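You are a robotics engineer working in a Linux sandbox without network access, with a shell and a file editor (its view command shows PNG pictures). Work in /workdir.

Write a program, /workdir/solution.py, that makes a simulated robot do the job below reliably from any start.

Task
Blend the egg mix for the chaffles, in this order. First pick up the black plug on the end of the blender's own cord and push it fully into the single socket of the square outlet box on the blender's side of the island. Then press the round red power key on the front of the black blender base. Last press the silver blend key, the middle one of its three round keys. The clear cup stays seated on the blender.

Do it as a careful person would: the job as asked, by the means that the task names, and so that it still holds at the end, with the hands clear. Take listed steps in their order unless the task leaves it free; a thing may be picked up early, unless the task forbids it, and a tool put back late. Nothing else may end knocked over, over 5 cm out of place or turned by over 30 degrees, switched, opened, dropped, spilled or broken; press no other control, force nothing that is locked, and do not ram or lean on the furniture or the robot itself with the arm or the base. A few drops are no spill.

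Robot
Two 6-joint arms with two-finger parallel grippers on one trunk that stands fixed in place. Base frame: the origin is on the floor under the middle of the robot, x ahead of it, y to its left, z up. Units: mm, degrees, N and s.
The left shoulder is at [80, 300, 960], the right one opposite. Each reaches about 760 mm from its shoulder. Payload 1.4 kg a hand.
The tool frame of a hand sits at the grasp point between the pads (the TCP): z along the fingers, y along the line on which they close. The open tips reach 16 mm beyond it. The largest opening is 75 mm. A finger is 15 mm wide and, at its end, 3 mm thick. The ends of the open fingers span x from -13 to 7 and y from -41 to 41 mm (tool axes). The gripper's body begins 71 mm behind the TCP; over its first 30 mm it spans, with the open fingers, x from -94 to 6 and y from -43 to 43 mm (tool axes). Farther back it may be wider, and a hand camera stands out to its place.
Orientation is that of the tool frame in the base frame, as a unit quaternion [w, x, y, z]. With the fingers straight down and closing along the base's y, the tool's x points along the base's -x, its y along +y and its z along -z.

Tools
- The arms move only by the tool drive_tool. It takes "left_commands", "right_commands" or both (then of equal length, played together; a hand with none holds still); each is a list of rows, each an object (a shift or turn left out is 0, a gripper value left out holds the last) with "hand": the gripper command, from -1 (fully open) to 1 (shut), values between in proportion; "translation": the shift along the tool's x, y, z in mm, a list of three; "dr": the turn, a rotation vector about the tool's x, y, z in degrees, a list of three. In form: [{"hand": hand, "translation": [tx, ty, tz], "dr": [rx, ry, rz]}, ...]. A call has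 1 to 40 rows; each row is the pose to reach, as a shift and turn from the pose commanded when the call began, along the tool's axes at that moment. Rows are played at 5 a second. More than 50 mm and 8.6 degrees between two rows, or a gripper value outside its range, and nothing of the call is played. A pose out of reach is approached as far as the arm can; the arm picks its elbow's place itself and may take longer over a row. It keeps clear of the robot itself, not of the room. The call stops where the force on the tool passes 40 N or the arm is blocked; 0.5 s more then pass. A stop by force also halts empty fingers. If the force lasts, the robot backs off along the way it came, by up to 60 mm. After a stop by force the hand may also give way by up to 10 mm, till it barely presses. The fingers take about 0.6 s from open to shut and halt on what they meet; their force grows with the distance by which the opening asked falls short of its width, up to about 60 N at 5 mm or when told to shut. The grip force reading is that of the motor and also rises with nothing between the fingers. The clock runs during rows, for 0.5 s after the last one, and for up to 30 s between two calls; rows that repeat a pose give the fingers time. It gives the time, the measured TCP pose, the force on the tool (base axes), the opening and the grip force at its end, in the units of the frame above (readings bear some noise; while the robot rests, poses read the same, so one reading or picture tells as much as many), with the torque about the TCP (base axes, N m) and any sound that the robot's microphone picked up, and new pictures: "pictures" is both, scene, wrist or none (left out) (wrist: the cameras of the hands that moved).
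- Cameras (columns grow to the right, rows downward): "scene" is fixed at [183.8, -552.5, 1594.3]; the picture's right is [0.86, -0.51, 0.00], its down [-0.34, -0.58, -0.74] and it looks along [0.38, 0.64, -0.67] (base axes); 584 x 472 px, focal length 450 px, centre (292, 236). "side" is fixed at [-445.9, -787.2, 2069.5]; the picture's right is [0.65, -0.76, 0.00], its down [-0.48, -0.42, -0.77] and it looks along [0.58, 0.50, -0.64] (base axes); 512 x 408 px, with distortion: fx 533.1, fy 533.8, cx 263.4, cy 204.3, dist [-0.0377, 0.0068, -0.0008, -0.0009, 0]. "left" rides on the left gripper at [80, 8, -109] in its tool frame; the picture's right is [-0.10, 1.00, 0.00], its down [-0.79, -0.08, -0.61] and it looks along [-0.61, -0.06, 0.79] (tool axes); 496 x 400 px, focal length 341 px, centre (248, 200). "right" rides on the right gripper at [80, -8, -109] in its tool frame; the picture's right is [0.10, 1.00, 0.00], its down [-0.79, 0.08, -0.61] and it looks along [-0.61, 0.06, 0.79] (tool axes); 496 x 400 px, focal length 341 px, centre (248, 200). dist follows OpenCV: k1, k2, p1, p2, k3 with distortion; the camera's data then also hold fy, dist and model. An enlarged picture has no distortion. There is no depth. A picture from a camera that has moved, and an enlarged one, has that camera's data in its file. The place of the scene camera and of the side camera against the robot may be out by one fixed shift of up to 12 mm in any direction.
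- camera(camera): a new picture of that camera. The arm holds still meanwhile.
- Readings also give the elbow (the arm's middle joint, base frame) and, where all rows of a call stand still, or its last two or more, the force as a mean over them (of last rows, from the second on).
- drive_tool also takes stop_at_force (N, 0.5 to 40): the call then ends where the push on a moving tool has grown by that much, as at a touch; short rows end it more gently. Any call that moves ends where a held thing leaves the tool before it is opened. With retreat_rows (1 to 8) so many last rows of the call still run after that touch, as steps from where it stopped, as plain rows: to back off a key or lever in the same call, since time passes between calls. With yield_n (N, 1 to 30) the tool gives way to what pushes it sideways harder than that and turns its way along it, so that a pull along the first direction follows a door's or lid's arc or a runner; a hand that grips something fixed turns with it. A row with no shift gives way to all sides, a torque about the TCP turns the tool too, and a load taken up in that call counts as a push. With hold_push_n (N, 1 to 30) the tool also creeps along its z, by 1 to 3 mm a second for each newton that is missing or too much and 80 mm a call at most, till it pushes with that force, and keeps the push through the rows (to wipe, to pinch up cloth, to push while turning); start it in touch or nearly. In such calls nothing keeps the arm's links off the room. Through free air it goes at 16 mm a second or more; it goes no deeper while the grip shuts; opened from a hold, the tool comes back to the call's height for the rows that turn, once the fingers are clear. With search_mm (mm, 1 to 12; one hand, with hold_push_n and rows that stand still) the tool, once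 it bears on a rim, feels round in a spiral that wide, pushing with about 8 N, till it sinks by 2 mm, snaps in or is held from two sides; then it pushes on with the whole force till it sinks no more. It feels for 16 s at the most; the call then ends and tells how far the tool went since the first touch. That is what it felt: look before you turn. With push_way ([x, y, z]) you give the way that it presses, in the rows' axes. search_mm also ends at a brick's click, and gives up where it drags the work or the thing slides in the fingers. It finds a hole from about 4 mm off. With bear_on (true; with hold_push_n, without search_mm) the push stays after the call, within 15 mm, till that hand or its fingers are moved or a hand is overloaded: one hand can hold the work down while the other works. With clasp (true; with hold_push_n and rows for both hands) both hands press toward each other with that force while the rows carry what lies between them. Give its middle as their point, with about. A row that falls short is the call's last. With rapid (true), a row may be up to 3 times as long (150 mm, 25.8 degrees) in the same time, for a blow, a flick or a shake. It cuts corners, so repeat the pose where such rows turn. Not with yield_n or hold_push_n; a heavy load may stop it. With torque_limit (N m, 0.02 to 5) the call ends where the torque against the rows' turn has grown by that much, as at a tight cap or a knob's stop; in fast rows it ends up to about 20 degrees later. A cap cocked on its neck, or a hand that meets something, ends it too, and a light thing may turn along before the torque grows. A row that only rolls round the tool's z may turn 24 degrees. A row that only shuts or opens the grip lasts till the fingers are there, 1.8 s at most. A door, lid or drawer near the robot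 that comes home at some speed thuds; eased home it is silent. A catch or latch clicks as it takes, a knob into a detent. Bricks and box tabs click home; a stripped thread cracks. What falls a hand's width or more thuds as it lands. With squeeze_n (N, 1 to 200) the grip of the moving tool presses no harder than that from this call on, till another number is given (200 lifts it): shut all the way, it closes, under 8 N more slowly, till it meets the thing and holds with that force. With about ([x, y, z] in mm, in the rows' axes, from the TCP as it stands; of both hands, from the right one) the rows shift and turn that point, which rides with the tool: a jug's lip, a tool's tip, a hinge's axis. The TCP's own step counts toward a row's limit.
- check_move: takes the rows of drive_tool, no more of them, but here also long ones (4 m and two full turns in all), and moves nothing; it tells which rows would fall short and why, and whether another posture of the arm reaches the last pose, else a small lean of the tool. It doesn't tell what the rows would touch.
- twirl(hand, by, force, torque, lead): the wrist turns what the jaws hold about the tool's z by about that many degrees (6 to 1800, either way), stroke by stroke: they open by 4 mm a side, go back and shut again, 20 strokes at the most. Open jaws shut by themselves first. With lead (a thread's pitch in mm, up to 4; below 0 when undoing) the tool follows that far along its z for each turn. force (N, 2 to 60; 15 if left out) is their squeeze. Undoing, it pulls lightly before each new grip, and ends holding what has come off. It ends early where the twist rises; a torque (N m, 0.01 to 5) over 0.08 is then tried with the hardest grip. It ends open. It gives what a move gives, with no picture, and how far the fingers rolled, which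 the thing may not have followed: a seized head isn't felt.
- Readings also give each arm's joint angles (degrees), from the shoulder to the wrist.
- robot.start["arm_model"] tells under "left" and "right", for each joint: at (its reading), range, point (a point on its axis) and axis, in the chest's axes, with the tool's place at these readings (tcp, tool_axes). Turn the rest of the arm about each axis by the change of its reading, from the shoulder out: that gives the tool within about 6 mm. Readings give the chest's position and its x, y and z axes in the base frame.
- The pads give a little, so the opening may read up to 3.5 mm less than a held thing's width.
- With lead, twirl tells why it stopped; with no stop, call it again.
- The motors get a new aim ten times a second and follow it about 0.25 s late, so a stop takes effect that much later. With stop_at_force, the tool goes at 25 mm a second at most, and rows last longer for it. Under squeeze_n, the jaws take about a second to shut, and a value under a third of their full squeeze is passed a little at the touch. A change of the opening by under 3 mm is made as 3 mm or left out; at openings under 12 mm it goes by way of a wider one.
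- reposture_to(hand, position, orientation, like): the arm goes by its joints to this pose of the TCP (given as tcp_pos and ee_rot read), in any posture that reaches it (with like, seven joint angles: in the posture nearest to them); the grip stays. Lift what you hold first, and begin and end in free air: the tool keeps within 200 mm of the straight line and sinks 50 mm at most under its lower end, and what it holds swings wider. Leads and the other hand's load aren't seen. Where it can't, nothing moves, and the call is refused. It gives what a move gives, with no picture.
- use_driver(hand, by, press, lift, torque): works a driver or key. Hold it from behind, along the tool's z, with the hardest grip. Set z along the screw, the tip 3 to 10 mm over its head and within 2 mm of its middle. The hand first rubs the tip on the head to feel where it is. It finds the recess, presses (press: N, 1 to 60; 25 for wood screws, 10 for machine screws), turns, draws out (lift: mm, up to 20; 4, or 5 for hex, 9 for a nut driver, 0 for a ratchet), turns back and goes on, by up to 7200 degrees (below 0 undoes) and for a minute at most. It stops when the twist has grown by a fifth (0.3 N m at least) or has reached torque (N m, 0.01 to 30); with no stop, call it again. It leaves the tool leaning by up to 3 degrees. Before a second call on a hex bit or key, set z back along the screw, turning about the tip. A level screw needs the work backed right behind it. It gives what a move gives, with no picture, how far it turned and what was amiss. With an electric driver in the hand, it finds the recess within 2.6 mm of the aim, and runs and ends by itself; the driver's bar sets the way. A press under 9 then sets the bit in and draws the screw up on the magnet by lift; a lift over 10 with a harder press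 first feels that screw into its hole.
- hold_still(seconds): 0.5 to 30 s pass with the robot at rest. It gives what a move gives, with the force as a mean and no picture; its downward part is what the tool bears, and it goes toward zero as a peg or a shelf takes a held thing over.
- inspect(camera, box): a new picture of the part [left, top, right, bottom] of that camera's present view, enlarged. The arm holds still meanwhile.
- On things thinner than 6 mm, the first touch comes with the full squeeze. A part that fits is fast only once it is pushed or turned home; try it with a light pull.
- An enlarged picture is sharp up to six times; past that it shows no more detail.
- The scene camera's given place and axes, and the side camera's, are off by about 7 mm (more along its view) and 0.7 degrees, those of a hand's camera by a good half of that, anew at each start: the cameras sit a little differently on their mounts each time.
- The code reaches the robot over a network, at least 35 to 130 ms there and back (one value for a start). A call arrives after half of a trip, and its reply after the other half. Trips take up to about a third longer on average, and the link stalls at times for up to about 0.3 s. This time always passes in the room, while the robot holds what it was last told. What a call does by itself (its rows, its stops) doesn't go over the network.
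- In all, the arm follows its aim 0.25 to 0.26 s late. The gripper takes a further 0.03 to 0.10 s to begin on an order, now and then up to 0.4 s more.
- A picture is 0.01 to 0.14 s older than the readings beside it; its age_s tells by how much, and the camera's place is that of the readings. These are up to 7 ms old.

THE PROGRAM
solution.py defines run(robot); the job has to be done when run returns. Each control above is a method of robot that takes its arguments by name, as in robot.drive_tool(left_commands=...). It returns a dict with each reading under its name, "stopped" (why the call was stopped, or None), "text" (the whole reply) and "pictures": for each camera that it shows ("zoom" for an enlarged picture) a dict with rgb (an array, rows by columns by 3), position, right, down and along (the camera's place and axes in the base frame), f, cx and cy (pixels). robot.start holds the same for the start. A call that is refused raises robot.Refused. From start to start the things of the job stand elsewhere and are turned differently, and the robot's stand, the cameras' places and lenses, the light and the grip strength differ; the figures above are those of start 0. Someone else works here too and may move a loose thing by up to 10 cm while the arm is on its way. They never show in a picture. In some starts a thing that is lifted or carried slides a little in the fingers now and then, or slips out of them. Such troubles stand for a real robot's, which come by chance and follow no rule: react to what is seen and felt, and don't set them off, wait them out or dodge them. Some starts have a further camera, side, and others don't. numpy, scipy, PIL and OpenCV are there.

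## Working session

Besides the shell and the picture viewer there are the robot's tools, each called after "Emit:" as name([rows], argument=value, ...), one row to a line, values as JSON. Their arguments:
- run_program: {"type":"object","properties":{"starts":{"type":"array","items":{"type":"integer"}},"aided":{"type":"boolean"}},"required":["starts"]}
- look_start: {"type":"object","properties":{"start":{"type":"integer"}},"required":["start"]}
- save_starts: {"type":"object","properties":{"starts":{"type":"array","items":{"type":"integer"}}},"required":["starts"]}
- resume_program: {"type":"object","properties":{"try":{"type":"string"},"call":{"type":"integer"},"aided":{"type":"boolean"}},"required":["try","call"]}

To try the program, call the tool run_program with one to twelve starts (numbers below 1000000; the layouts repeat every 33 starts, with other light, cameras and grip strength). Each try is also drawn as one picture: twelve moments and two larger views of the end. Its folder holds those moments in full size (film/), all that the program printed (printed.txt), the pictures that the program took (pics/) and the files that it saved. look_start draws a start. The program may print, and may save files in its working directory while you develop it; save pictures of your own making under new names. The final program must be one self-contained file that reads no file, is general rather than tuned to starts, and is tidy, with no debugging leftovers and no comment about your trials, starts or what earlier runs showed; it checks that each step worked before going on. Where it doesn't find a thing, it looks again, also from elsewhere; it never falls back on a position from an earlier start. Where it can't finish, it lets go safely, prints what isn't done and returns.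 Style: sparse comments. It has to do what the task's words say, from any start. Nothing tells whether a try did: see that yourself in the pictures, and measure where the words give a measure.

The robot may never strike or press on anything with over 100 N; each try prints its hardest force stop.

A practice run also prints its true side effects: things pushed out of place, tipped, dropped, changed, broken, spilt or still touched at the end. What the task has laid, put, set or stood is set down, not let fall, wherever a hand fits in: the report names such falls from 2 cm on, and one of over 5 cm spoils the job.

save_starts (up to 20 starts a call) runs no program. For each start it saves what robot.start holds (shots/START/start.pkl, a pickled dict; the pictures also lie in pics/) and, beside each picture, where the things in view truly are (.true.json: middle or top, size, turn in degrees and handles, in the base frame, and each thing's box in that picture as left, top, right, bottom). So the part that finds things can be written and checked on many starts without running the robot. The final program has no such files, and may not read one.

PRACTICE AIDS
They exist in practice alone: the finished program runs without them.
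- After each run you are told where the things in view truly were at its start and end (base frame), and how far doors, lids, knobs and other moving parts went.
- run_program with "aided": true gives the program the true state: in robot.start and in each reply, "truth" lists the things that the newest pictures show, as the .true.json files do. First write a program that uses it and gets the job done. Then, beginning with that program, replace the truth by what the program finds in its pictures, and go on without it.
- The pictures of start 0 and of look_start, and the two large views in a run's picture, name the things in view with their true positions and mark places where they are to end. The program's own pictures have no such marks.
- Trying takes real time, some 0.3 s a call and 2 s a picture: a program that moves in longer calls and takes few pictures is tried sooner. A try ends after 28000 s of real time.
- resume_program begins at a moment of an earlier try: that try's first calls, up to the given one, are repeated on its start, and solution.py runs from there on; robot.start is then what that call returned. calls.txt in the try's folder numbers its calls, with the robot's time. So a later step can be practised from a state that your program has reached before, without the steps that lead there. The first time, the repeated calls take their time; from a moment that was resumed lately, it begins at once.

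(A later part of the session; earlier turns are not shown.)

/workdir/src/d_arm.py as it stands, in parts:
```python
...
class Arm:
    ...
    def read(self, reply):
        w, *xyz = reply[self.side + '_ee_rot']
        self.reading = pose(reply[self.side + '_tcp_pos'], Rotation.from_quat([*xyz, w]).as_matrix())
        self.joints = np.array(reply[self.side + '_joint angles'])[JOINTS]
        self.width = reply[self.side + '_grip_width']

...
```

```bash
cd /workdir; cat src/ee_plan.py src/f_job.py
```

```text
# ---------------------------------------------------------------- planning

BEST_SLANT, SLANTS = 58, (44, 72)     # between fingers and pins, for a hold from which the plug can be seated


def slant(held):
    return np.degrees(np.arctan2(-held[..., 0, 2], -held[..., 2, 2]))


def room_between(a, A, b, B):
    """The clearance of shape a at pose A from shape b at pose B."""
    return min(b.distance(apply(inv(B) @ A, a.skin)).min(), a.distance(apply(inv(A) @ B, b.skin)).min())


def girth(grasp):
    """How wide the plug's body is between the fingers of a hand at this pose in its frame."""
    return 32 if abs(grasp[0, 1]) > 0.7 else 20


def pin_grasps():
    """Poses of a hand, in the plug's frame, with a finger on the outside of each pin."""
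    grasps = []
    for half, pitch in itertools.product((0, 180), (0, -25, 25, -50, 50, 75)):
        R = rot(Z * half) @ rot(X * pitch) @ rot(Z * 90)
        fingers = finger_shape(24).skin @ R.T - R @ PAD
        grasps.append(placed(R, PAD, -Z * (3 + fingers[abs(fingers[:, 1]) < 12, 2].max())))
    return grasps


class Planner:
    """Chooses poses for both hands among the things on the worktop."""

    def __init__(self, left, right):
        self.left, self.right = left, right
        self.socket = self.blender = None

    def clearance(self, T, width=75):
        """The room between a hand at T and the worktop, the blender and the outlet box."""
        points = apply(T, hand_shape(width).skin)
        things = [(shape, place) for shape, place in ((BLENDER, self.blender), (SOCKET, self.socket)) if place is not None]
        return min([points[:, 2].min() - WORKTOP] + [s.distance(apply(inv(P), points)).min() for s, P in things])

    def seats(self, held):
        """The two ways to seat the plug, and for each the reach to spare with the plug held so."""
        seats = self.socket @ pose(R=rot([Z * 0, Z * 180]))
        hands = nudged(seats, Z * 25) @ inv(held)[..., None, :, :]
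        fits = (SLANTS[0] < slant(held)) & (slant(held) < SLANTS[1]) & (abs(held[..., 1, 2]) < 0.3)
        return seats, np.where(fits[..., None], self.left.solve(hands)[1], -100)

    def seatable(self, held):
        return self.seats(held)[1].max(-1) > 3

    def grasp(self, plug, near=None):
        """The left hand's pose, in the frame of a resting plug, to grip it; None if there is none."""
        azimuth, tilt, roll = combinations(range(-90, 61, 4), range(34, 67, 4), (0, -15, 15, -30, 30))
        R = pointing(azimuth, tilt, roll)
        faces = np.vstack([plug[:3, :2].T, -plug[:3, :2].T])
        faces = faces[np.argmax(R[:, :, 1] @ faces.T, 1)]
        skew = np.degrees(np.arccos(np.minimum((faces * R[:, :, 1]).sum(1), 1)))
        R, faces, skew, roll = (part[skew < 36] for part in (R, faces, skew, roll))
        waist = apply(plug, WAIST)
        hands = placed(R, PAD, waist + Z * max(0, WORKTOP + 13 - waist[2]))
        squared = rot(unit(np.cross(faces, R[:, :, 1])) * skew[:, None]) @ plug[:3, :3]
        held = inv(hands) @ placed(squared, WAIST, waist)
        spare = np.minimum(self.left.solve(hands)[1], self.left.solve(backed(hands, 60, 15))[1])
        worth = np.minimum(spare, 20) * 0.5 - 0.4 * skew - 0.15 * abs(roll) + 4 * (abs(faces @ plug[:3, 1]) > 0.7)
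        worth += np.where(self.seatable(held), 30 - 0.4 * abs(slant(held) - BEST_SLANT), -0.03 * abs(slant(held) - 30))
        if near is not None:
            worth -= 0.5 * norm(offset(near, hands)[:, 3:], axis=1)
        best, chosen = -np.inf, None
        for i in np.argsort(-worth):
            if spare[i] > 2 and worth[i] > best:
                room = self.clearance(hands[i], 56)
                if room > 1.5 and worth[i] - max(0, 8 - room) > best:
                    best, chosen = worth[i] - max(0, 8 - room), inv(plug) @ hands[i]
                    info = (heading(R[i, :, 2]), roll[i], skew[i], slant(held[i]), girth(chosen), spare[i], room, best)  #DBG
        if chosen is not None: dbg('  grasp az roll skew slant girth spare room worth', np.array(info))  #DBG
        return chosen

    def hand_over(self, held):
        """A plan to change the left hand's hold while the right one holds the plug by its pins.

        Gives the right hand's grasp, the left one's new grasp, and the plug's pose for giving and for taking.
        """
        azimuth, tilt, roll = combinations(range(10, 101, 15), (55, 70, 85, 100), range(-100, 101, 20))
        places = apply(self.blender, [(-165, -70, 125), (-175, 0, 125), (-210, -60, 135), (-250, -90, 135)])
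        rights = placed(pointing(azimuth, tilt, roll), PAD, places[:, None]).reshape(-1, 4, 4)
        worth = np.minimum(self.right.solve(rights)[1], self.right.solve(backed(rights, 70))[1])
        worth = np.minimum(worth, 25) - np.repeat([0, 0, 4, 12], len(roll))
        rights, worth = rights[worth > 0], worth[worth > 0]
        worth = np.minimum(worth, [self.clearance(T, 48) - 10 for T in rights])
        rights, worth = rights[worth > 0], worth[worth > 0]

        def meeting(pins, grasp):
            widths = 48, girth(grasp) + 22
            room = room_between(hand_shape(widths[0]), pins, hand_shape(widths[1]), grasp)
            plugs = rights @ inv(pins)
            lefts = plugs @ grasp
            easy = (lefts[:, 0, 2] > 0) & (lefts[:, 2, 2] < 0.4)
            if room < 1 or not easy.any():
                return -np.inf, None, grasp
            plugs, lefts = plugs[easy], lefts[easy]
            spare = np.minimum(self.left.solve(lefts)[1], self.left.solve(backed(lefts, 70))[1])
            apart = np.degrees(np.arccos(np.clip(pins[:3, 2] @ grasp[:3, 2], -1, 1)))
            total = np.minimum(worth[easy], spare) + 6 * plugs[:, :3, 2] @ unit([0, 1, 1.0])
            total += min(room, 8) + 0.2 * min(0, apart - 110)
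            for i in np.argsort(-total):
                if spare[i] > 3 and self.clearance(lefts[i], widths[1]) > 15:
                    return total[i], plugs[i], grasp
            return -np.inf, None, grasp

        news = [placed(pointing(quarter, BEST_SLANT), PAD, WAIST) for quarter in range(0, 360, 90)]
        plans = []
        for pins in pin_grasps():
            given, giving, _ = meeting(pins, inv(held))
            if giving is not None:
                taken, taking, grasp = max((meeting(pins, new) for new in news), key=lambda m: m[0])
                if taking is not None:
                    plans.append((given + taken - 0.08 * gap(giving, taking)[1] + 0.3 * pins[2, 3], pins, grasp, giving, taking))
        return max(plans, key=lambda p: p[0])[1:] if plans else None


# ----------------------------------------------------------------- the job

HIGH = WORKTOP + 165


class Job(Planner):
    def __init__(self, robot):
        super().__init__(Arm(robot, 'left'), Arm(robot, 'right'))
        self.robot = robot  #DBG
        self.panel = None
        self.last_seen = None

    def travel(self, arm, goal, **options):
        """Go to a pose by a way above the things on the worktop."""
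        ways = [goal]
        if norm((goal - arm.pose)[:2, 3]) > 40:
            ways[:0] = [nudged(T, Z * (HIGH - T[2, 3])) for T in (arm.pose, goal) if T[2, 3] < HIGH - 20]
        arm.move(*ways, step=45, turn=8, **options)

    def go_look(self, arm, at, azimuth, dip, distance):
        for T in arm.lookouts(at, azimuth, dip, distance):
            if T[2, 3] > HIGH - 40 and self.clearance(T) > 45:
                self.travel(arm, T, grip=OPEN)
                return True
        return False

    def park(self, arm):
        side = np.sign(arm.points[0, 1])
        self.travel(arm, pose([380, side * 290, HIGH + 20], pointing(0, 35)))

    def survey(self):
        for arm in (self.left, self.right):
            x, y, _ = arm.pose[:3, 3]
            arm.move(pose([min(x - 20, 350), y, HIGH], pointing(0, 25)), step=45, grip=OPEN)
        for y, azimuth in ((310, 0), (420, 15), (200, -15), (310, -25)):
            if self.socket is None and self.go_look(self.left, np.array([600, y, WORKTOP + PLATE_HEIGHT]), azimuth, 38, 340):
                self.socket = find_socket(self.left)
        if self.socket is None:
            raise Failed('the socket was not found')
        for y, azimuth in ((-110, 32), (-30, 45), (-200, 15), (-110, 50)):
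            if self.panel is None and self.go_look(self.right, np.array([650, y, WORKTOP + KEY_HEIGHT]), azimuth, 18, 330):
                self.panel = find_panel(self.right)
        if self.panel is None:
            raise Failed('the keys were not found')
        turn = rot(Z * heading(self.panel[:3, 0]))
        self.blender = pose([*self.panel[:2, 3], WORKTOP], turn) @ pose(Y * BASE_BEHIND_KEYS)
        tr('survey', self)  #DBG

    def find_plug(self):
        """Search the worktop beside the blender from one lookout after another."""
        middle = apply(self.blender, [-165, -15, 25])
        ahead = heading(self.blender[:3, 0])
        lookouts = [(self.left, middle, 15, 38), (self.right, middle, 92, 30), (self.left, middle, -15, 30),
                    (self.left, middle, 45, 38), (self.right, middle, 75, 38), (self.left, middle, 0, 45)]
        if self.last_seen is not None:
            lookouts.insert(0, (self.left, np.r_[self.last_seen[:2], middle[2]], 15, 38))
        for arm, at, turn, dip in lookouts:
            if not self.go_look(arm, at, ahead + turn, dip, 340):
                continue
            guesses = []
            for box in ([0, 0, 0.57, 0.57], [0.43, 0, 1, 0.57]):
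                view = arm.look(np.tile(arm.size, 2) * box)
                guesses += plug_guesses(view, at, self.blender)
                keep('tile', view, middle=at, blender=self.blender)  #DBG
            found = [(0.0, None)]
            for score, guess in distinct(guesses, 25, 2):
                if score > 0.55 and found[-1][0] < 0.8:
                    view = arm.zoom(apply(guess, PLUG.middle), 110)
                    plug = follow(view, PLUG, guess, 6, (10, 6), 0.9)[1]
                    found.append((likeness(view, plug), plug))
                    tr(f'guess {arm.side} {score:.2f} {found[-1][0]:.2f}', self, plug, view)  #DBG
            if arm is self.right:
                self.park(arm)
            score, plug = max(found, key=lambda f: f[0])
            if score > 0.74:
                return plug
        raise Failed('the plug was not found')

    def see_plug(self, arm, plug, span, trust=(8, 5)):
        view = arm.zoom(apply(plug, PLUG.middle), 100 + span)
        other = self.right if arm is self.left else self.left
        if other.held is not None:
            view.hiders.append((finger_shape(other.width, 1.5), plug @ inv(other.held)))
        score, seen = follow(view, PLUG, plug, span, trust)
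        tr(f'see {arm.side} {score:.2f} {likeness(view, seen):.2f} off {offset(plug, seen)}', self, seen, view)  #DBG
        if score < 0.55:
            return None
        self.last_seen = seen[:3, 3]
        return seen

    def close_in(self, arm, plug, grasp, width, resting=False):
        """Bring the open fingers round the plug, looking again at each stage, and grip it."""
        for span, back in ((20, 38), (10, 14), (6, 0), (5, 0), (5, 0)):
            plug = self.see_plug(arm, plug, span)
            if plug is None:
                raise Missed('the plug went out of sight')
            if resting and back:
                lift = pose(Z * np.clip(WORKTOP - apply(plug, PLUG.corners)[:, 2].min(), -15, 15))
                plug, arm.bias = lift @ plug, inv(arm.reading) @ lift @ arm.pose
                grasp = self.grasp(plug, arm.pose)
                if grasp is None:
                    raise Missed('the plug cannot be gripped')
                width = girth(grasp)
            miss = apply(inv(arm.pose) @ plug @ grasp, PAD) - PAD
            dbg('   miss', miss)  #DBG
            if (abs(miss) < [2.5, 3.5, 2.5]).all():
                break
            arm.settle(backed(plug @ grasp, back), 1.5 + back / 5, step=15, grip=opening(width + 18))
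        arm.grip(SHUT)
        tr(f'shut {arm.width}', self)  #DBG
        if arm.width < width - 8:
            raise Missed('the fingers closed beside the plug')
        held = inv(grasp)
        across = held[:3, np.argmax(abs(held[1, :2]))]
        square = rot(np.degrees(np.cross(across, Y * np.sign(across[1]))))
        arm.held = placed(square @ held[:3, :3], WAIST, apply(held, WAIST))

    def check_hold(self, arm):
        if arm.width < 12:
            raise Missed('the plug slipped out of the fingers')
        plug = self.see_plug(arm, arm.pose @ arm.held, 7, (5, 8))
        if plug is not None:
            arm.held = inv(arm.pose) @ plug
            dbg('   held', apply(arm.held, WAIST) - PAD, slant(arm.held), arm.held[1, :3])  #DBG

    def let_go(self, arm, back=75):
        arm.grip(opening(min(75, max(arm.width, 20) + 24)))
        arm.held = None
        arm.move(backed(arm.pose, back), step=15)

    def pick(self):
        plug = self.find_plug()
        grasp = self.grasp(plug)
        if grasp is None:
            raise Missed('the plug cannot be gripped')
        self.travel(self.left, backed(plug @ grasp, 75, 20))
        self.close_in(self.left, plug, grasp, girth(grasp), resting=True)
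        self.left.settle(nudged(self.left.pose, Z * 65), 8, step=15)
        self.check_hold(self.left)

    def regrasp(self):
        """Let the right hand hold the plug by its pins while the left one takes a better hold."""
        left, right = self.left, self.right
        plan = self.hand_over(left.held)
        if plan is None:
            raise Missed('the plug cannot be handed over')
        pins, grasp, giving, taking = plan
        dbg('  plan', desc(giving @ inv(left.held)), desc(giving @ pins), desc(taking @ grasp), desc(taking @ pins), girth(grasp), giving[:3, 3], taking[:3, 3])  #DBG
        left.move(nudged(left.pose, Z * (HIGH - 20 - left.pose[2, 3])), giving @ inv(left.held), step=25)
        left.settle(giving @ inv(left.held), 5)
        self.check_hold(left)
        plug = left.pose @ left.held
        self.travel(right, backed(plug @ pins, 140))
        right.move(backed(plug @ pins, 70))
        self.close_in(right, plug, pins, 24)
        self.let_go(left, 120)
        right.settle(taking @ inv(right.held), 5, step=25)
        self.check_hold(right)
        plug = right.pose @ right.held
        left.move(backed(plug @ grasp, 120), backed(plug @ grasp, 70))
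        self.close_in(left, plug, grasp, girth(grasp))
        self.let_go(right, 120)
        self.park(right)
        self.check_hold(left)

    def see_both(self, span=6):
        """The held plug and the socket in one picture; gives the plug's pose in the socket's frame."""
        arm = self.left
        if arm.width < 12:
            raise Missed('the plug slipped out of the fingers')
        plug = arm.pose @ arm.held
        self.last_seen = plug[:3, 3]
        view = arm.zoom((self.socket[:3, 3] + plug[:3, 3]) / 2, 85 + plug[2, 3] - self.socket[2, 3])
        plug_score, plug = follow(view, PLUG, plug, 5, (3, 4), 0.6)
        view.hiders.append((PLUG, plug))
        score, socket = follow(view, SOCKET, self.socket, span, (6, 2), 0.65)
        view.hiders.pop()  #DBG
        tr(f'both {plug_score:.2f} {score:.2f}', self, self.socket @ inv(socket) @ plug, view, [(PLUG, plug), (SOCKET, socket)])  #DBG
        if min(score, plug_score) < 0.4:
            return None
        arm.held = inv(arm.pose) @ plug
        arm.bias = inv(arm.reading) @ self.socket @ inv(socket) @ arm.pose
        return inv(socket) @ plug

    def creep(self, aim):
        """Come to a command with every joint turning one way, so that friction acts alike each time."""
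        arm = self.left
        joints = arm.solve(aim)[0] + np.outer((1, 1, 0.75, 0.5, 0.25, 0.1, 0, 0), [2, -2.5, -2.5, 3, 3, 3])
        arm.play(list(arm.forward(joints)[0]))

    def line_up(self, seat):
        arm = self.left
        for height in (32, 23, 23, 23, 23, 23, 23, 23):
            if self.see_both(14 if height > 30 else 6) is None:
                raise Missed('the plug cannot be seen over the socket')
            plug, goal = arm.pose @ arm.held, nudged(seat, Z * height)
            miss = apply(plug, PIN_TIPS) - apply(goal, PIN_TIPS)
            if height < 30 and norm(miss[:2]) < 0.8 and abs(miss[2]) < 3.5 and gap(plug, goal)[1] < 2:
                return
            self.creep(goal @ inv(plug) @ arm.aim @ arm.bias)

    def insert(self):
        arm = self.left
        seats, spare = self.seats(arm.held)
        seat = seats[np.argmax(spare)]
        over = nudged(seat, Z * 48) @ inv(arm.held)
        arm.move(nudged(over, Z * 15))
        arm.settle(over, 6)
        for _ in range(4):
            self.line_up(seat)
            plug = arm.pose @ arm.held
            start, height = arm.aim @ arm.bias, plug[2, 3] - seat[2, 3]

            def pressing(force, down):
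                return arm.pushing(nudged(start, -Z * down), -Z * force, apply(plug, PIN_TIPS) - Z * down)

            arm.play([pressing(0, d) for d in np.linspace(1, 8, 5)] + [pressing(f, 8 + f) for f in np.linspace(1, 7, 6)]
                     + [pressing(2, 14)] * 2)
            tr('entered', self)  #DBG
            if (arm.pose @ arm.held)[2, 3] - seat[2, 3] < 14:
                break
            arm.play(between(arm.aim @ arm.bias, nudged(start, Z * 8), 10, 3))
        else:
            raise Missed('the pins did not find the slots')
        for force in (27, 31, 35):
            forces = np.r_[np.linspace(4, force, 12), force, np.linspace(force, 1, 10), 1]
            reply = arm.play([pressing(f, height - 2) for f in forces])
            dbg('pushed', force, reply.get('heard'))  #DBG
            if self.standing_out(seat) < 1.5:
                return seat
        raise Missed('the plug did not go home')

    def standing_out(self, seat):
        """How far the plug, with its pins in the slots, stands out of the socket."""
        arm = self.left
        view = arm.zoom(seat[:3, 3] + Z * 15, 115)
        view.hiders.append((PLUG, nudged(seat, Z * 3)))
        score, socket = follow(view, SOCKET, self.socket, 12, (6, 2), 0.65)
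        view.hiders[-1] = SOCKET, socket
        seat = socket @ inv(self.socket) @ seat
        fits = [fit([view], PLUG, seat @ pose(Z * h), (0.4, 0.4, 3, 1, 1, 1), blur=(1, 0.6, 0.3))[0] for h in (0, 3, 6, 10)]
        plug = max(fits, key=lambda T: quality(view, PLUG, T))
        tr(f'both out {quality(view, PLUG, plug):.2f} {score:.2f}', self, self.socket @ inv(socket) @ plug, view, [(PLUG, plug), (SOCKET, socket)])  #DBG
        return apply(inv(socket), plug[:3, 3])[2] if min(score, quality(view, PLUG, plug)) > 0.4 else np.nan

    def clear_hands(self):
        for arm in (self.right, self.left):
            self.let_go(arm, 60)
            self.park(arm)

    def plug_in(self):
        for attempt in range(1, -1, -1):
            try:
                self.pick()
                for _ in range(3):
                    if not self.seatable(self.left.held):
                        self.regrasp()
                seat = self.insert()
                self.let_go(self.left)
                self.standing_out(seat)  #DBG
                self.park(self.left)
                return
            except Missed as why:
                dbg('MISSED', why)  #DBG
                self.clear_hands()
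                if not attempt:
                    raise

    def see_panel(self, size=120):
        """Correct the right hand's pose by the keys, and read the display."""
        arm = self.right
        for span in (12, 30):
            view = arm.zoom(apply(self.panel, Y * 12), size + span)
            score, seen = follow(view, PANEL, self.panel, span, (8, 3))
            tr(f'panel {score:.2f} {offset(self.panel, seen)} {apply(inv(seen) @ arm.pose, FINGERTIP)}', self, None, view, [(PANEL, seen)])  #DBG
            if score > 0.6:
                arm.bias = inv(arm.reading) @ self.panel @ inv(seen) @ arm.pose
                return read_display(view, seen)
        raise Failed('the keys went out of sight')

    def touching(self, across):
        """The right hand's pose with its tips on the key that lies so far right of the middle one."""
        turn, tilt = combinations((0, -10, 10, -20, -30), (66, 60, 72, 54))
        hands = placed(pointing(heading(-self.panel[:3, 2]) + turn, tilt), FINGERTIP, apply(self.panel, X * across))
        spare = np.minimum(*(self.right.solve(backed(hands, back))[1] for back in (-20, 60)))
        return hands[np.argmax(np.minimum(spare, 10) - 0.2 * abs(turn) - 0.2 * abs(tilt - 66))]

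    def press(self, across, name):
        """Tap a key, gently at first, and check by the display that it took."""
        arm = self.right
        touch, rest = self.touching(across), backed(self.touching(-36), 75)
        if gap(arm.pose, rest)[0] > 25:
            arm.move(rest, grip=SHUT)
        before = self.see_panel()
        for force in (6, 8, 11, 15):
            arm.move(backed(touch, 30))
            for _ in range(4):
                self.see_panel()
                if norm(apply(inv(backed(touch, 10)) @ arm.pose, FINGERTIP) - FINGERTIP) < 2.5:
                    break
                arm.settle(backed(touch, 10))
            start, way = arm.aim @ arm.bias, touch[:3, 2]
            bottom = backed(start, (arm.pose - touch)[:3, 3] @ way - 2)
            push = [arm.pushing(bottom, way * force * part, apply(touch, FINGERTIP)) for part in (0.33, 0.67, 1, 1)]
            # A slow release lets the key bounce and switch again.
            reply = arm.play(between(start, bottom, 4, 5) + push + [backed(start, 15), backed(start, 50)])
            tr(f'press {force} {reply.get("heard")}', self)  #DBG
            arm.move(rest)
            after = self.see_panel()
            dbg('display', before.mean(), after.mean(), display_differs(before, after))  #DBG
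            if display_differs(before, after):
                return
        raise Failed(f'the blender did not answer its {name} key')


def run(robot):
    job = Job(robot)
    try:
        job.survey()
        job.plug_in()
        job.press(-36, 'power')
        job.press(0, 'blend')
        job.park(job.right)
    except Failed as why:
        print('Not done:', why)
        dbg('FAILED', why)  #DBG
```

```bash
cd /workdir/dev; for f in core.py fake.py build.py devsol.py e3.py ds.py t4.py t5.py t6.py; do echo "#### $f"; cat $f; done
```

```text
#### core.py
import glob as _g, time as _t
_t0=_t.time()
def dbg(*a):
    import numpy as np
    print(*[round(float(x),2) if isinstance(x,(float,np.floating)) else x for x in a],file=DBGF,flush=True)
import sys; DBGF=sys.stdout
for _f in sorted(_g.glob('/workdir/src/*.py')): exec(compile(open(_f).read(),_f,'exec'))
np.set_printoptions(precision=1,suppress=True,linewidth=200)
import json,pickle
def pic(f):
    p=json.load(open(f[:-3]+'json')); p={k:np.array(v) for k,v in p.items()}; p['rgb']=cv2.imread(f)[:,:,::-1].copy(); return p
def draw(v,items,k=1,gamma=.7,crop=None):
    im=(255*(v.rgb[:,:,::-1]/255.)**gamma).astype(np.uint8)
    if k!=1: im=cv2.resize(im,None,fx=k,fy=k,interpolation=cv2.INTER_CUBIC if k>1 else cv2.INTER_AREA)
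    im=np.ascontiguousarray(im)
    for (sh,T),c in zip(items,[(0,255,0),(0,0,255),(255,255,0),(255,0,255),(0,255,255)]*9):
        P=apply(T,sh.outline(apply(inv(T),v.eye))[0]); s=v.shows(P) if not any(sh is h[0] for h in v.hiders) else np.ones(len(P),bool)
        for u in (v.project(P[s])+.5)*k-.5: cv2.circle(im,(int(round(u[0])),int(round(u[1]))),0 if k<2 else 1,c,-1)
    if crop:
        sh,T=items[0]; u=(v.project(apply(T,sh.middle))+.5)*k
        im=cv2.getRectSubPix(im,crop,(float(round(u[0]))+.5,float(round(u[1]))+.5))
    return im
def slim(v): return dict(rgb=v.rgb,f=v.f,cx=v.centre[0]+.5,cy=v.centre[1]+.5,frame=v.frame,hand=v.hiders[0][1] if v.hiders else None)
def fat(p,w=75): return View(p,p['frame'],[(finger_shape(w,1),p['hand']),(PALM,p['hand'])] if p['hand'] is not None else [])
KEPT=[]; SHOTS=[]
def keep(tag,view,**k): KEPT.append(dict(tag=tag,view=slim(view),width=75,truth=dict(ROBOT.truth),**k))
def tr(tag,job,plug=None,view=None,items=None):
    T=job.robot.truth; t=T.get('blender plug'); s=''
    if tag=='survey' and t:
        s=f"S {job.socket[:2,3]-T['socket']['centre'][:2]} {heading(job.socket[:3,0]):.1f} K {job.panel[:2,3]-T['blend key']['handles'][0][:2]} {heading(job.panel[:3,0]):.1f}"
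    elif tag.startswith(('press','after')) and t: s=str([T[k]['now'] for k in('power key','blend key','pulse key') if k in T])
    elif tag.startswith('panel'): pass
    else:
        if plug is not None:
            c=apply(plug,Z*14.5); s=f"at {c} yaw {heading(plug[:3,0]):.0f} tilt {np.degrees(np.arccos(plug[2,2])):.0f}"
            if tag.startswith('both'): s=f"rel {apply(inv(job.socket),plug[:3,3])} yaw {heading(plug[:3,0])-heading(job.socket[:3,0]):.1f} lean {np.degrees(job.socket[:3,:3].T@plug[:3,2])[:2]}"
        if t:
            c=np.array(t['centre'])
            if tag.startswith(('both','entered')): c=rot(Z*45)@(c-T['socket']['centre']-Z*25.5)
            s+=f" | true {c} {t['yaw']} {t['tilt']}"
    dbg(f'{job.robot.clock:.0f}s',f'#{len(SHOTS)}' if view is not None else '',tag,s)
    if view is not None:
        im=draw(view,items or [(PLUG,plug)],k=.62); cv2.putText(im,f'{len(SHOTS)} {tag[:24]}',(2,12),0,.42,(0,255,255),1); SHOTS.append(im)
        KEPT.append(dict(tag=tag,view=slim(view),plug=plug,items=[T_ for _,T_ in items or []],truth=dict(T),width=(job.left.width,job.right.width)))
def main(robot,body=None):
    global DBGF,ROBOT
    from rec import Rec
    from grid import grid
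    DBGF=open('dbg.txt','w'); ROBOT=Rec(robot)
    try: (body or run)(ROBOT)
    finally:
        if SHOTS: grid(SHOTS,'shots.png',6)
        pickle.dump(KEPT,open('kept.pkl','wb'))
        dbg('cpu',_t.process_time(),'real',_t.time()-_t0,'heard',ROBOT.heard)
def desc(T):
    az=heading(T[:3,2]); tilt=np.degrees(np.arccos(-T[2,2])); return np.array([az,tilt,turn_of(pointing(az,tilt).T@T[:3,:3])[2]]).round()
def resumed(robot,n):
    """a Job for a resumed try of start n"""
    now=robot.start; robot.start=pickle.load(open(f'/workdir/shots/{n}/start.pkl','rb'))
    job=Job(robot)
    for a in (job.left,job.right): a.read(now); a.aim=a.reading
    return job
#### fake.py
import sys; sys.path.insert(0,'/workdir/dev')
from core import *
import core
class Fake:
    def __init__(s,n=0): s.start=pickle.load(open(f'/workdir/shots/{n}/start.pkl','rb')); s.truth={}; s.clock=0
def things(n):
    j=json.load(open(f'/workdir/shots/{n}/pics/000_scene.true.json'))
    return {t['name']:t for t in (j if isinstance(j,list) else j['things'])}
def fakejob(n=0):
    job=core.Job(Fake(n)); s=np.array(things(n)['socket']['centre'],float)
    job.socket=pose([s[0],s[1],959],rot(Z*-45)); job.blender=pose([s[0]+115,s[1]-352,914],rot(Z*-41))
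    return job
#### build.py
import glob,re,sys
parts=[]
for f in sorted(glob.glob('/workdir/src/*.py')):
    t=''.join(l for l in open(f) if not l.rstrip().endswith('#DBG'))
    t=re.sub(r'(?m)^(\s+)reply = (arm\.play\(.*)$',lambda m:m.group(1)+m.group(2),t) if 'reply.get' not in t and 'reply[' not in t else t
    parts.append(t.strip('\n'))
s='\n\n\n'.join(parts)+'\n'
open(sys.argv[1] if len(sys.argv)>1 else '/workdir/solution.py','w').write(s)
print(len(s.splitlines()),'lines')
#### devsol.py
import sys; sys.path.insert(0,'/workdir/dev')
import core
run=core.main
#### e3.py
import sys; sys.path.insert(0,'/workdir/dev')
import core
from core import *
def body(robot):
    job=core.Job(robot); job.survey()
    middle = apply(job.blender, [-165, -15, 25]); ahead = heading(job.blender[:3, 0])
    out=dict(socket=job.socket,blender=job.blender,panel=job.panel,views=[],middle=middle)
    for arm,turn,dip in ((job.left,15,38),(job.right,92,32),(job.left,-20,30),(job.right,70,45),(job.left,50,38)):
        if not job.go_look(arm,middle,ahead+turn,dip,340): continue
        tiles=[slim(arm.look(np.tile(arm.size,2)*box)) for box in ([0,0,.57,.57],[.43,0,1,.57])]
        c=np.array(robot.truth['blender plug']['centre'],float)
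        out['views'].append(dict(side=arm.side,turn=turn,tiles=tiles,wide=slim(arm.zoom(c+Z*22,175)),near=slim(arm.zoom(c,110)) if len(out['views'])<2 else None))
    out['truth']=dict(robot.truth)
    pickle.dump(out,open('out.pkl','wb'))
def run(robot): core.main(robot,body)
#### ds.py
import sys; sys.path.insert(0,'/workdir/dev')
from fake import *
from grid import grid
import glob,time
DS={int(f.split('start')[1].split('/')[0]):pickle.load(open(f,'rb')) for f in sorted(glob.glob('/workdir/runs/020_*/out.pkl'))}
def up(v,items=(),pts=None,k=.55,label=''):
    im=draw(v,list(items))
    if pts is not None:
        for u in v.project(pts): cv2.circle(im,tuple(u.round().astype(int)),2,(0,255,255),-1)
    im=cv2.resize(im[::-1,::-1],None,fx=k,fy=k,interpolation=cv2.INTER_AREA)
    cv2.putText(im,label,(2,14),0,.5,(0,255,255),1); return im
#### t4.py
from ds import *
def resting_poses(full):
    turns=[rot(Z*t) for t in range(0,180,15)]
    for lean in (23,45,68,92):
        count=int(24*np.sin(np.radians(lean))**.5)
        for spin in ((0,45,90,135) if full else (0,90) if lean>90 else (0,)):
            turns+=[rot(Z*t)@rot(X*lean)@rot(Z*spin) for t in np.arange(count)*360/count]
    R=np.array(turns); at=-R@PLUG.middle; at[:,2]=-(R[:,2]@PLUG.corners.T).min(1)
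    return pose(at,R)
def side_on(view,T): return norm(np.cross(T[...,:3,2],unit(T[...,:3,3]-view.eye)),axis=-1)
def guesses(view,middle,blender,resting,grain=1.0):
    ranked=[]; pitch=36*view.f/norm(middle-view.eye)
    for pixel in itertools.product(*(np.arange(pitch/2,n,pitch) for n in view.size)):
        place=view.on_level(pixel,WORKTOP+25)
        if norm(place-middle)<260 and BLENDER.distance(apply(inv(blender),[place]))[0]>-15:
            poses=nudged(resting,place-Z*25); poses=poses[side_on(view,poses)>0.6]
            ranked+=sorted(zip(*scan(view,PLUG,poses,19,grain)),key=lambda r:-r[0])[:3]
    found=[]
    for score,T in sorted(ranked,key=lambda r:-r[0])[:16]:
        S=fit([view],PLUG,T,(15,8))[0]
        if side_on(view,S)>.5: found.append((likeness(view,S),S,score))
    return found
if __name__=='__main__':
  full,grain=int(sys.argv[1]),float(sys.argv[2]); resting=resting_poses(full); print(len(resting)); G={}
  for n,e in DS.items():
    c=np.array(e['truth']['blender plug']['centre'],float); out=[]; G[n]=[]
    for d in e['views'][:4]:
        t0=time.time(); vs=[fat(t) for t in d['tiles']]; v=min(vs,key=lambda v:abs(v.project(c)[0]-248))
        g=guesses(v,e['middle'],e['blender'],resting,grain); sc={id(x[1]):x[2] for x in g}; G[n].append(g)
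        g=distinct([x[:2] for x in g],25,3)
        off=[norm(np.cross(apply(T,Z*14.5)-c,unit(c-v.eye))) for s,T in g]
        out.append(f"{d['side'][0]}{heading(c-v.eye):.0f}: "+' '.join(('*' if o<22 else '')+'%.0f/%.0f'%(100*s,100*sc[id(T)]) for (s,T),o in zip(g,off)))
    print(n,' | '.join(out),'%.1f'%(time.time()-t0),flush=True)
  pickle.dump(G,open(f'/tmp/g{full}_{grain}.pkl','wb'))
#### t5.py
from t4 import *
import cord1
from cord1 import trace
G=pickle.load(open('/tmp/g1_1.5.pkl','rb')); resting=resting_poses(1); ims=[]; OUT={}
for n,e in DS.items():
    c=np.array(e['truth']['blender plug']['centre'],float); t=e['truth']['blender plug']
    vs=[fat(d['wide']) for d in e['views'][:2]]
    cands=[]
    for v in vs:
        poses=nudged(resting,[c[0],c[1],WORKTOP]); poses=poses[side_on(v,poses)>.6]
        sc,P=scan(v,PLUG,poses,25,1.5)
        for i in np.argsort(-sc)[:6]:
            T=fit([v],PLUG,P[i],(15,8))[0]; cands.append((likeness(v,T),T,v))
    s,T,v0=max(cands,key=lambda c:c[0])
    own=[T if v is v0 else locate(v,PLUG,around(v,T,(-20,0,20),(5,)),28,(10,4),grain=1.0)[1] for v in vs]
    T,own=fit(vs,PLUG,T,(30,15),[(7,2.5)]*2,own,blur=(1.2,.7,.4))
    t0=time.time(); s,path=trace(list(zip(vs,own))); side=apply(T,path[5])-apply(T,Z*path[5,2])
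    print(n,'like',[round(float(likeness(v,S)),2) for v,S in zip(vs,own)],'err',apply(T,Z*14.5)-c,'apart',offset(*own),'cord %.2f'%s,path[5],'az %.0f'%heading(side),'hook',(t['yaw']+360)%360-180)
    OUT[n]=(T,own,path)
    for v,S in zip(vs,own): ims.append(up(v,[(PLUG,S)],apply(S,path),k=.6,label=str(n)))
grid(ims,'../view/a.png',6); pickle.dump(OUT,open('/tmp/own.pkl','wb'))
#### t6.py
from ds import *
def cord_evidence(view, points, ways):
    """How much a picture looks like the cord at these points, running these ways."""
    maps = view.evidence(1, PLUG.contrast)
    sideways = np.cross(ways, unit(points - view.eye))
    pixels = view.project(points)
    across = view.project(points + unit(sideways)) - pixels
    kind = np.round(np.arctan2(across[:, 1], across[:, 0]) * 8 / np.pi).astype(int) % 8
    shifts = np.array([0, -1.3, 1.3])[:, None] + np.array([-3, 3, 0])[:, None, None]
    u, v = np.moveaxis(np.clip((pixels + across * shifts[..., None]).round().astype(int), 0, view.size - 1), -1, 0)
    a, b = maps[kind, v[:2], u[:2]] / 100
    strength = ((a + b + 2*np.minimum(a, b)) / 4 + W * maps[8, v[2], u[2]] / 100 - np.array([0, .04, .04])[:, None]).max(0)
    sure = view.shows(points) * np.minimum(1, 1.5*norm(sideways, axis=1))
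    return U + (strength - U) * sure
W,U,CB,CC,MIN=[float(x) for x in sys.argv[1:6]]
def trace(views, count=28, step=6):
    bends = np.array([(x, y, 0) for x in range(-24, 25, 6) for y in range(-24, 25, 6) if np.hypot(x, y) < 26])
    change = norm(bends - bends[:, None], axis=2)
    cost = CB * (norm(bends, axis=1) / 24) ** 2 + CC * (change / 6) ** 2
    options = np.argsort(change, 1)[:, :13]
    turns = rot(bends)
    paths, axes, scores, last = np.array([[[0,0,48,0.]]]), np.eye(3)[None], np.zeros(1), np.array([len(bends) // 2])
    for _ in range(count):
        parent, bend = np.repeat(np.arange(len(paths)), 13), options[last].ravel()
        axes = axes[parent] @ turns[bend]
        ways = axes[:, :, 2]
        ends = paths[parent, -1, :3] + step * ways
        seen = [np.mean([cord_evidence(v, apply(T, ends - ways * b), ways @ T[:3, :3].T) for b in (1, 4)], 0) for v, T in views]
        gain = (1-MIN)*np.mean(seen, 0) + MIN*np.min(seen, 0)
        scores = scores[parent] + gain - cost[last[parent], bend]
        order = np.argsort(-scores)
        first = np.unique(np.c_[ends / 2.5, ways * 5][order].round(), axis=0, return_index=True)[1]
        best = order[np.sort(first)[:500]]
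        paths = np.concatenate([paths[parent[best]], np.c_[ends, gain][best, None]], 1)
        axes, scores, last = axes[best], scores[best], bend[best]
    return scores[0] / count, paths[0]
OUT=pickle.load(open('/tmp/own.pkl','rb')); ims=[]
for n,e in DS.items():
    t=e['truth']['blender plug']; vs=[fat(d['wide']) for d in e['views'][:2]]; T,own,_=OUT[n]
    t0=time.time(); s,path=trace(list(zip(vs,own))); g=path[:,3]; path=path[:,:3]
    print(n,'%.2f'%s,path[5],path[8],''.join(str(int(np.clip(x*10,0,9))) for x in g),'%.1f'%(time.time()-t0))
    for v,S in zip(vs,own): ims.append(up(v,[],apply(S,path),k=.45,label=str(n)))
grid(ims,'../view/a.png',8)
```

```bash
cd /workdir; python dev/build.py; python -c "import ast;ast.parse(open('solution.py').read())"; grep -n "dbg\|tr(" solution.py | head; cat dev/rec.py; cat dev/summ.py
```

```text
1233 lines
import pickle
class Rec:
    """wraps robot; logs calls"""
    def __init__(s,r):
        s.r=r; s.start=dict(r.start); s.log=[]; s.Refused=r.Refused; s.truth={}; s.clock=0; s.heard=[]
        if 'arm_model' not in s.start:
            st=pickle.load(open('/workdir/shots/0/start.pkl','rb'))
            s.start['arm_model']=st['arm_model']
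        s.note(s.start)
    def note(s,r):
        for t in r.get('truth',[]) or []: s.truth[t['name']]=t
        s.clock=r.get('clock',s.clock)
        if r.get('heard'): s.heard.append((s.clock,r['heard']))
    def __getattr__(s,n):
        f=getattr(s.r,n)
        def g(**k):
            r=f(**k); s.note(r); return r
        return g
import json,pickle,glob,numpy as np,os
for s in sorted(int(x) for x in os.listdir('shots')):
    st=pickle.load(open(f'shots/{s}/start.pkl','rb'))
    T={}
    for f in glob.glob(f'shots/{s}/pics/*.true.json'):
        for t in json.load(open(f))['things']: T[t['name']]=t
    def g(n):
        t=T.get(n)
        if not t: return 'none'
        return str([int(x) for x in t['centre']])+' '+str(t.get('yaw',''))+' t'+str(t.get('tilt',''))
    print(s,'plug',g('blender plug'),T.get('blender plug',{}).get('size'),'sock',g('socket'),'base',g('blender base'),'pow',g('power key'),'jug',g('measuring jug'), 'side' in st['pictures'], [n for n in T if n not in('blender plug','socket','blender base','power key','measuring jug','blend key','pulse key','blender cord','blender lid')])
```

Emit:
run_program(starts=[10])

```text
start 10: the program ran to its end; ended at 92 s after 78 calls; force stops 0; side effects: none; picture: runs/021_start10/film.png
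truly, at the start (base frame, mm): blender plug middle [579.0, 127.0, 947.0], turned 128.0 degrees; socket middle [589.0, 384.0, 948.0], turned 135.0 degrees; power key middle [620.0, -16.0, 1016.0], slid to -0.0 (shut 0.0, open 2.0); blend key middle [647.0, -39.0, 1016.0], slid to -0.0 (shut 0.0, open 2.0); blender cord middle [655.0, 166.0, 936.0]; measuring jug middle [712.0, 457.0, 986.0], turned 135.0 degrees; pulse key middle [674.0, -63.0, 1016.0], slid to -0.0 (shut 0.0, open 2.0); blender base middle [704.0, 32.0, 1020.0], turned 139.0 degrees
truly, at the end (base frame, mm): blender plug middle [589.0, 385.0, 974.0], turned 135.0 degrees; socket middle [589.0, 384.0, 948.0], turned 135.0 degrees; power key middle [620.0, -16.0, 1016.0], slid to -0.0 (shut 0.0, open 2.0); blend key middle [647.0, -39.0, 1016.0], slid to -0.0 (shut 0.0, open 2.0); measuring jug middle [712.0, 457.0, 986.0], turned 135.0 degrees; blender cord middle [664.0, 255.0, 944.0]; pulse key middle [674.0, -63.0, 1016.0], slid to -0.0 (shut 0.0, open 2.0); blender lid middle [721.0, 46.0, 1107.0], turned 139.0 degrees; blender base middle [704.0, 32.0, 1020.0], turned 139.0 degrees
truly, parts that move: power key slides from 0 (shut) to 2 (open) mm: -0 at the start, -0 to -0 on the way, -0 at the end; blend key slides from 0 (shut) to 2 (open) mm: -0 at the start, -0 to -0 on the way, -0 at the end; pulse key slides from 0 (shut) to 2 (open) mm: -0 at the start, -0 to -0 on the way, -0 at the end
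```

View /workdir/runs/021_start10/film.png

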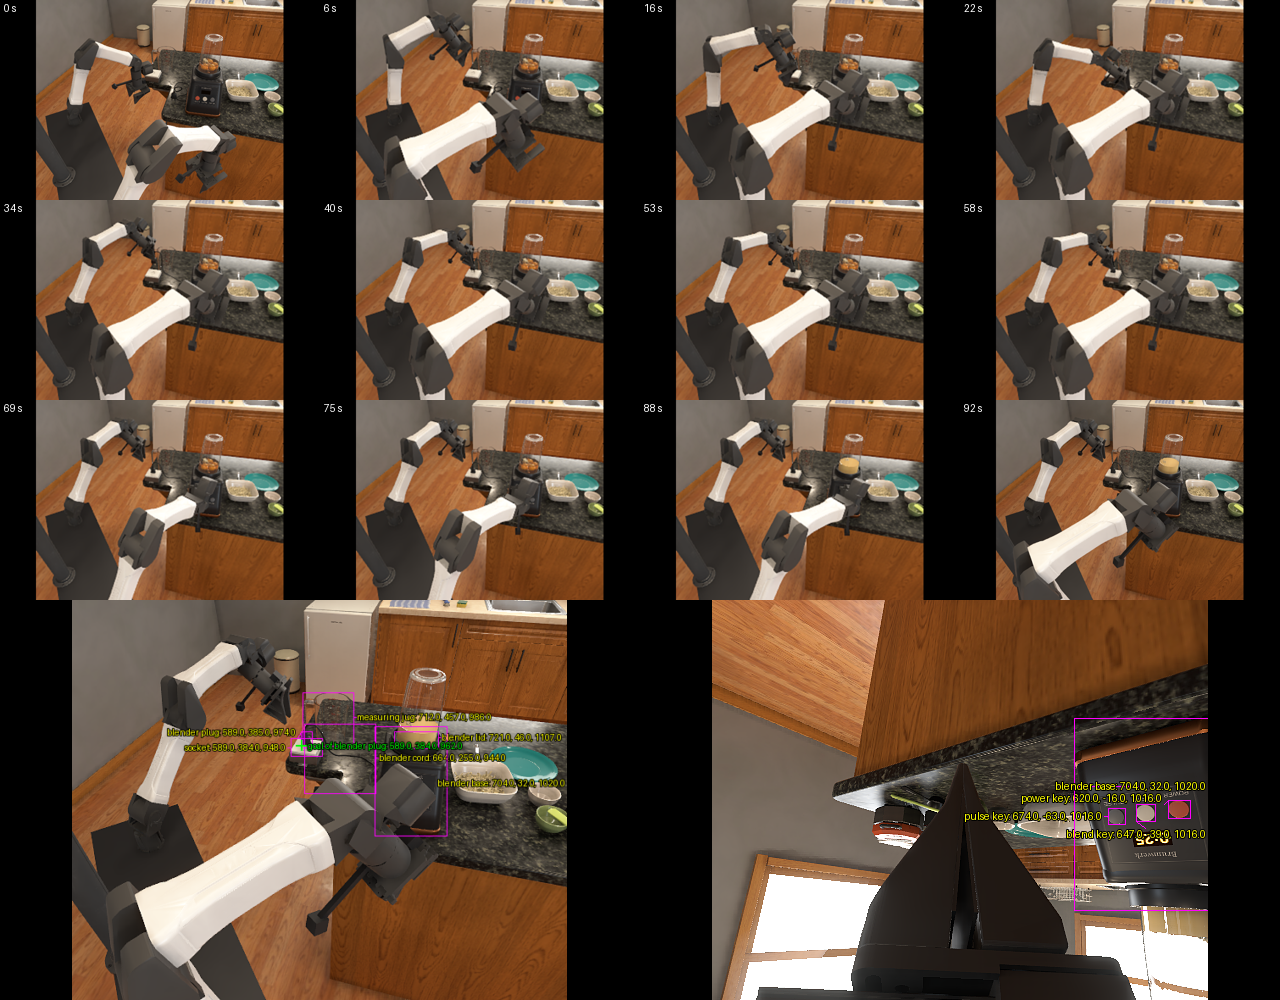

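```bash
cd /workdir; cp solution.py dev/solution_v1.py; cat runs/021_start10/printed.txt; ls runs/021_start10; cut -c1-150 runs/021_start10/calls.txt | head -90
```

```text
calls.txt
film
film.png
pics
printed.txt
solution.py
1 2.7 s drive_tool
2 4.5 s drive_tool
3 5.9 s drive_tool
4 5.9 s camera
5 6.0 s inspect
6 8.5 s drive_tool
7 8.6 s camera
8 8.7 s inspect
9 10.9 s drive_tool
10 10.9 s inspect
11 14.5 s inspect
12 16.4 s inspect
13 19.8 s drive_tool
14 19.8 s inspect
15 22.4 s drive_tool
16 22.4 s inspect
17 23.9 s drive_tool
18 24.9 s drive_tool
19 24.9 s inspect
20 26.1 s drive_tool
21 27.1 s drive_tool
22 27.1 s inspect
23 28.6 s drive_tool
24 30.3 s drive_tool
25 31.5 s drive_tool
26 31.5 s inspect
27 34.5 s drive_tool
28 35.4 s drive_tool
29 35.5 s inspect
30 37.8 s drive_tool
31 37.8 s inspect
32 40.1 s drive_tool
33 40.1 s inspect
34 42.5 s drive_tool
35 42.5 s inspect
36 44.8 s drive_tool
37 44.8 s inspect
38 47.1 s drive_tool
39 47.1 s inspect
40 49.4 s drive_tool
41 49.4 s inspect
42 52.8 s drive_tool
43 58.2 s drive_tool
44 58.3 s inspect
45 61.9 s drive_tool
46 62.0 s inspect
47 63.5 s drive_tool
48 65.3 s drive_tool
49 66.3 s drive_tool
50 68.1 s drive_tool
51 68.2 s inspect
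52 69.4 s drive_tool
53 69.4 s inspect
54 70.5 s drive_tool
55 71.4 s drive_tool
56 72.4 s drive_tool
57 72.4 s inspect
58 74.9 s drive_tool
59 75.8 s drive_tool
60 75.9 s inspect
61 76.0 s inspect
62 77.3 s drive_tool
63 77.3 s inspect
64 78.4 s drive_tool
65 79.3 s drive_tool
66 79.4 s inspect
67 80.4 s drive_tool
68 81.3 s drive_tool
69 82.3 s drive_tool
70 82.4 s inspect
71 83.4 s drive_tool
72 84.3 s drive_tool
73 85.3 s drive_tool
74 85.3 s inspect
75 87.8 s drive_tool
76 88.9 s drive_tool
77 89.0 s inspect
78 92.5 s drive_tool
```

```bash
cd /workdir; grep -l "plan" runs/*/dbg.txt; for f in $(grep -l "  plan" runs/*/dbg.txt | tail -8); do echo "== $f"; grep -E "plan|shut|MISSED|FAILED|pushed|held|STOP" $f | cut -c1-190 | head -16; done; grep -h "^cpu" runs/019*/dbg.txt | cut -c1-300
```

```text
runs/016_start18/dbg.txt
runs/019_start11/dbg.txt
runs/019_start12/dbg.txt
runs/019_start14/dbg.txt
== runs/016_start18/dbg.txt
37s  shut 18.9  | true [540. -25. 929.] 161.0 95
   held [ 0.6 -0.6  4. ] -34.51 [ 0.  -1.   0.1]
  plan [-75.  88.  90.] [70. 70. -0.] [ -46.   61. -100.] [ 55.  85. -60.] 32 [ 576.5  -14.5 1039.9] [ 575.3  -14.2 1040.4]
   held [ 0.8 -0.5  3.5] -34.08 [-0. -1.  0.]
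59s  shut 22.2  | true [ 572.   -4. 1050.] 152.0 89
   held [-12.8  -0.3  26.4] 150.55 [-1.  0. -0.]
88s  shut 29.1  | true [ 578.    0. 1042.] 154.0 83
   held [ 1.2 -0.5 -1.8] 58.9 [-1.   0.1 -0. ]
pushed 27 snap
FAILED the blender did not answer its blend key
== runs/019_start11/dbg.txt
35s  shut 0.0  | true [574.   1. 938.] -125.0 47
MISSED the fingers closed beside the plug
66s  shut 29.4  | true [573.   1. 938.] -124.0 47
   held [-0.2  0.1 -0.4] 86.63 [ 1.  0. -0.]
  plan [-39.  78. -96.] [ 55.  85. -80.] [ -58.   68. -111.] [ 70.  85. -60.] 32 [ 547.8   24.  1038.1] [ 545.5   25.2 1038.1]
   held [ 1.7 -0.1 -0.3] 73.68 [ 1.   0.1 -0. ]
92s  shut 22.6  | true [ 563.   40. 1029.] -9.0 91
   held [-4.   0.4 30.4] -179.2 [ 1. -0.  0.]
109s  shut 29.6  | true [ 549.   36. 1031.] -8.0 97
   held [-1.9 -0.3  0.2] 57.06 [ 1.  -0.1 -0. ]
STOP left stopped in row 15 (left hand): the arm was blocked; the commanded pose is now the measured one
pushed 27 snap
== runs/019_start12/dbg.txt
30s  shut 19.1  | true [535. 106. 947.] -47.0 9
   held [-0.8 -0.1 -0.5] 59.17 [-0. -1. -0.]
MISSED the pins did not find the slots
150s  shut 29.5  | true [607. 191. 929.] 39.0 64
   held [ 0.8 -0.5 -0.5] 101.54 [ 1.  -0.  -0.1]
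  plan [ -49.   83. -101.] [ 55.  85. 100.] [-52.  87. -86.] [70. 70. -0.] 20 [ 498.5   54.  1037.4] [ 493.2   58.6 1039.9]
   held [ 1.5 -0.9 -1.2] 101.74 [ 1.   0.  -0.1]
179s  shut 28.2  | true [ 510.   67. 1036.] 175.0 99
   held [-15.9   0.1  28.1] 149.34 [-1.   0.1 -0. ]
204s  shut 19.1  | true [ 509.   62. 1041.] -23.0 85
   held [ 0.2  0.7 16.2] 65.8 [ 0.  1. -0.]
pushed 27 None
pushed 31 None
STOP left stopped in row 14 (left hand): the arm was blocked; the commanded pose is now the measured one
pushed 35 None
MISSED the plug did not go home
== runs/019_start14/dbg.txt
48s  shut 0.0  | true [631.  51. 940.] -151.0 40
MISSED the fingers closed beside the plug
70s  shut 29.7  | true [635.  60. 942.] -130.0 35
   held [-1.   0.1  0.1] 88.35 [ 1.   0.1 -0. ]
  plan [-40.  56. -97.] [ 55.  85. -60.] [ -67.   53. -127.] [ 70.  85. -40.] 32 [ 535.2   24.1 1038.1] [ 532.9   25.3 1038.1]
   held [-0.5 -0.1 -0.5] 87.09 [ 1.   0.1 -0. ]
93s  shut 22.5  | true [ 549.   47. 1032.] -28.0 92
   held [-1.3  0.5 27.3] -179.85 [ 1. -0.  0.]
109s  shut 29.4  | true [ 539.   33. 1024.] -16.0 95
   held [ 0.6 -0.4  0.8] 59.62 [ 1.  -0.1 -0. ]
MISSED the plug cannot be seen over the socket
FAILED the plug cannot be seen over the socket
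cpu 13.94 real 207.57 heard [(67.7, 'snap'), (79.5, 'click'), (86.8, 'click')]
cpu 24.41 real 347.82 heard [(141.8, 'snap'), (159.9, 'click'), (185.8, 'click')]
cpu 31.18 real 632.39 heard []
cpu 29.88 real 266.78 heard []
cpu 19.47 real 262.36 heard [(90.8, 'click'), (99.3, 'click'), (106.0, 'click'), (112.7, 'click, click')]
cpu 32.92 real 196.45 heard []
cpu 19.65 real 231.4 heard []
cpu 16.02 real 213.07 heard [(58.8, 'snap'), (77.0, 'click'), (102.5, 'click')]
```

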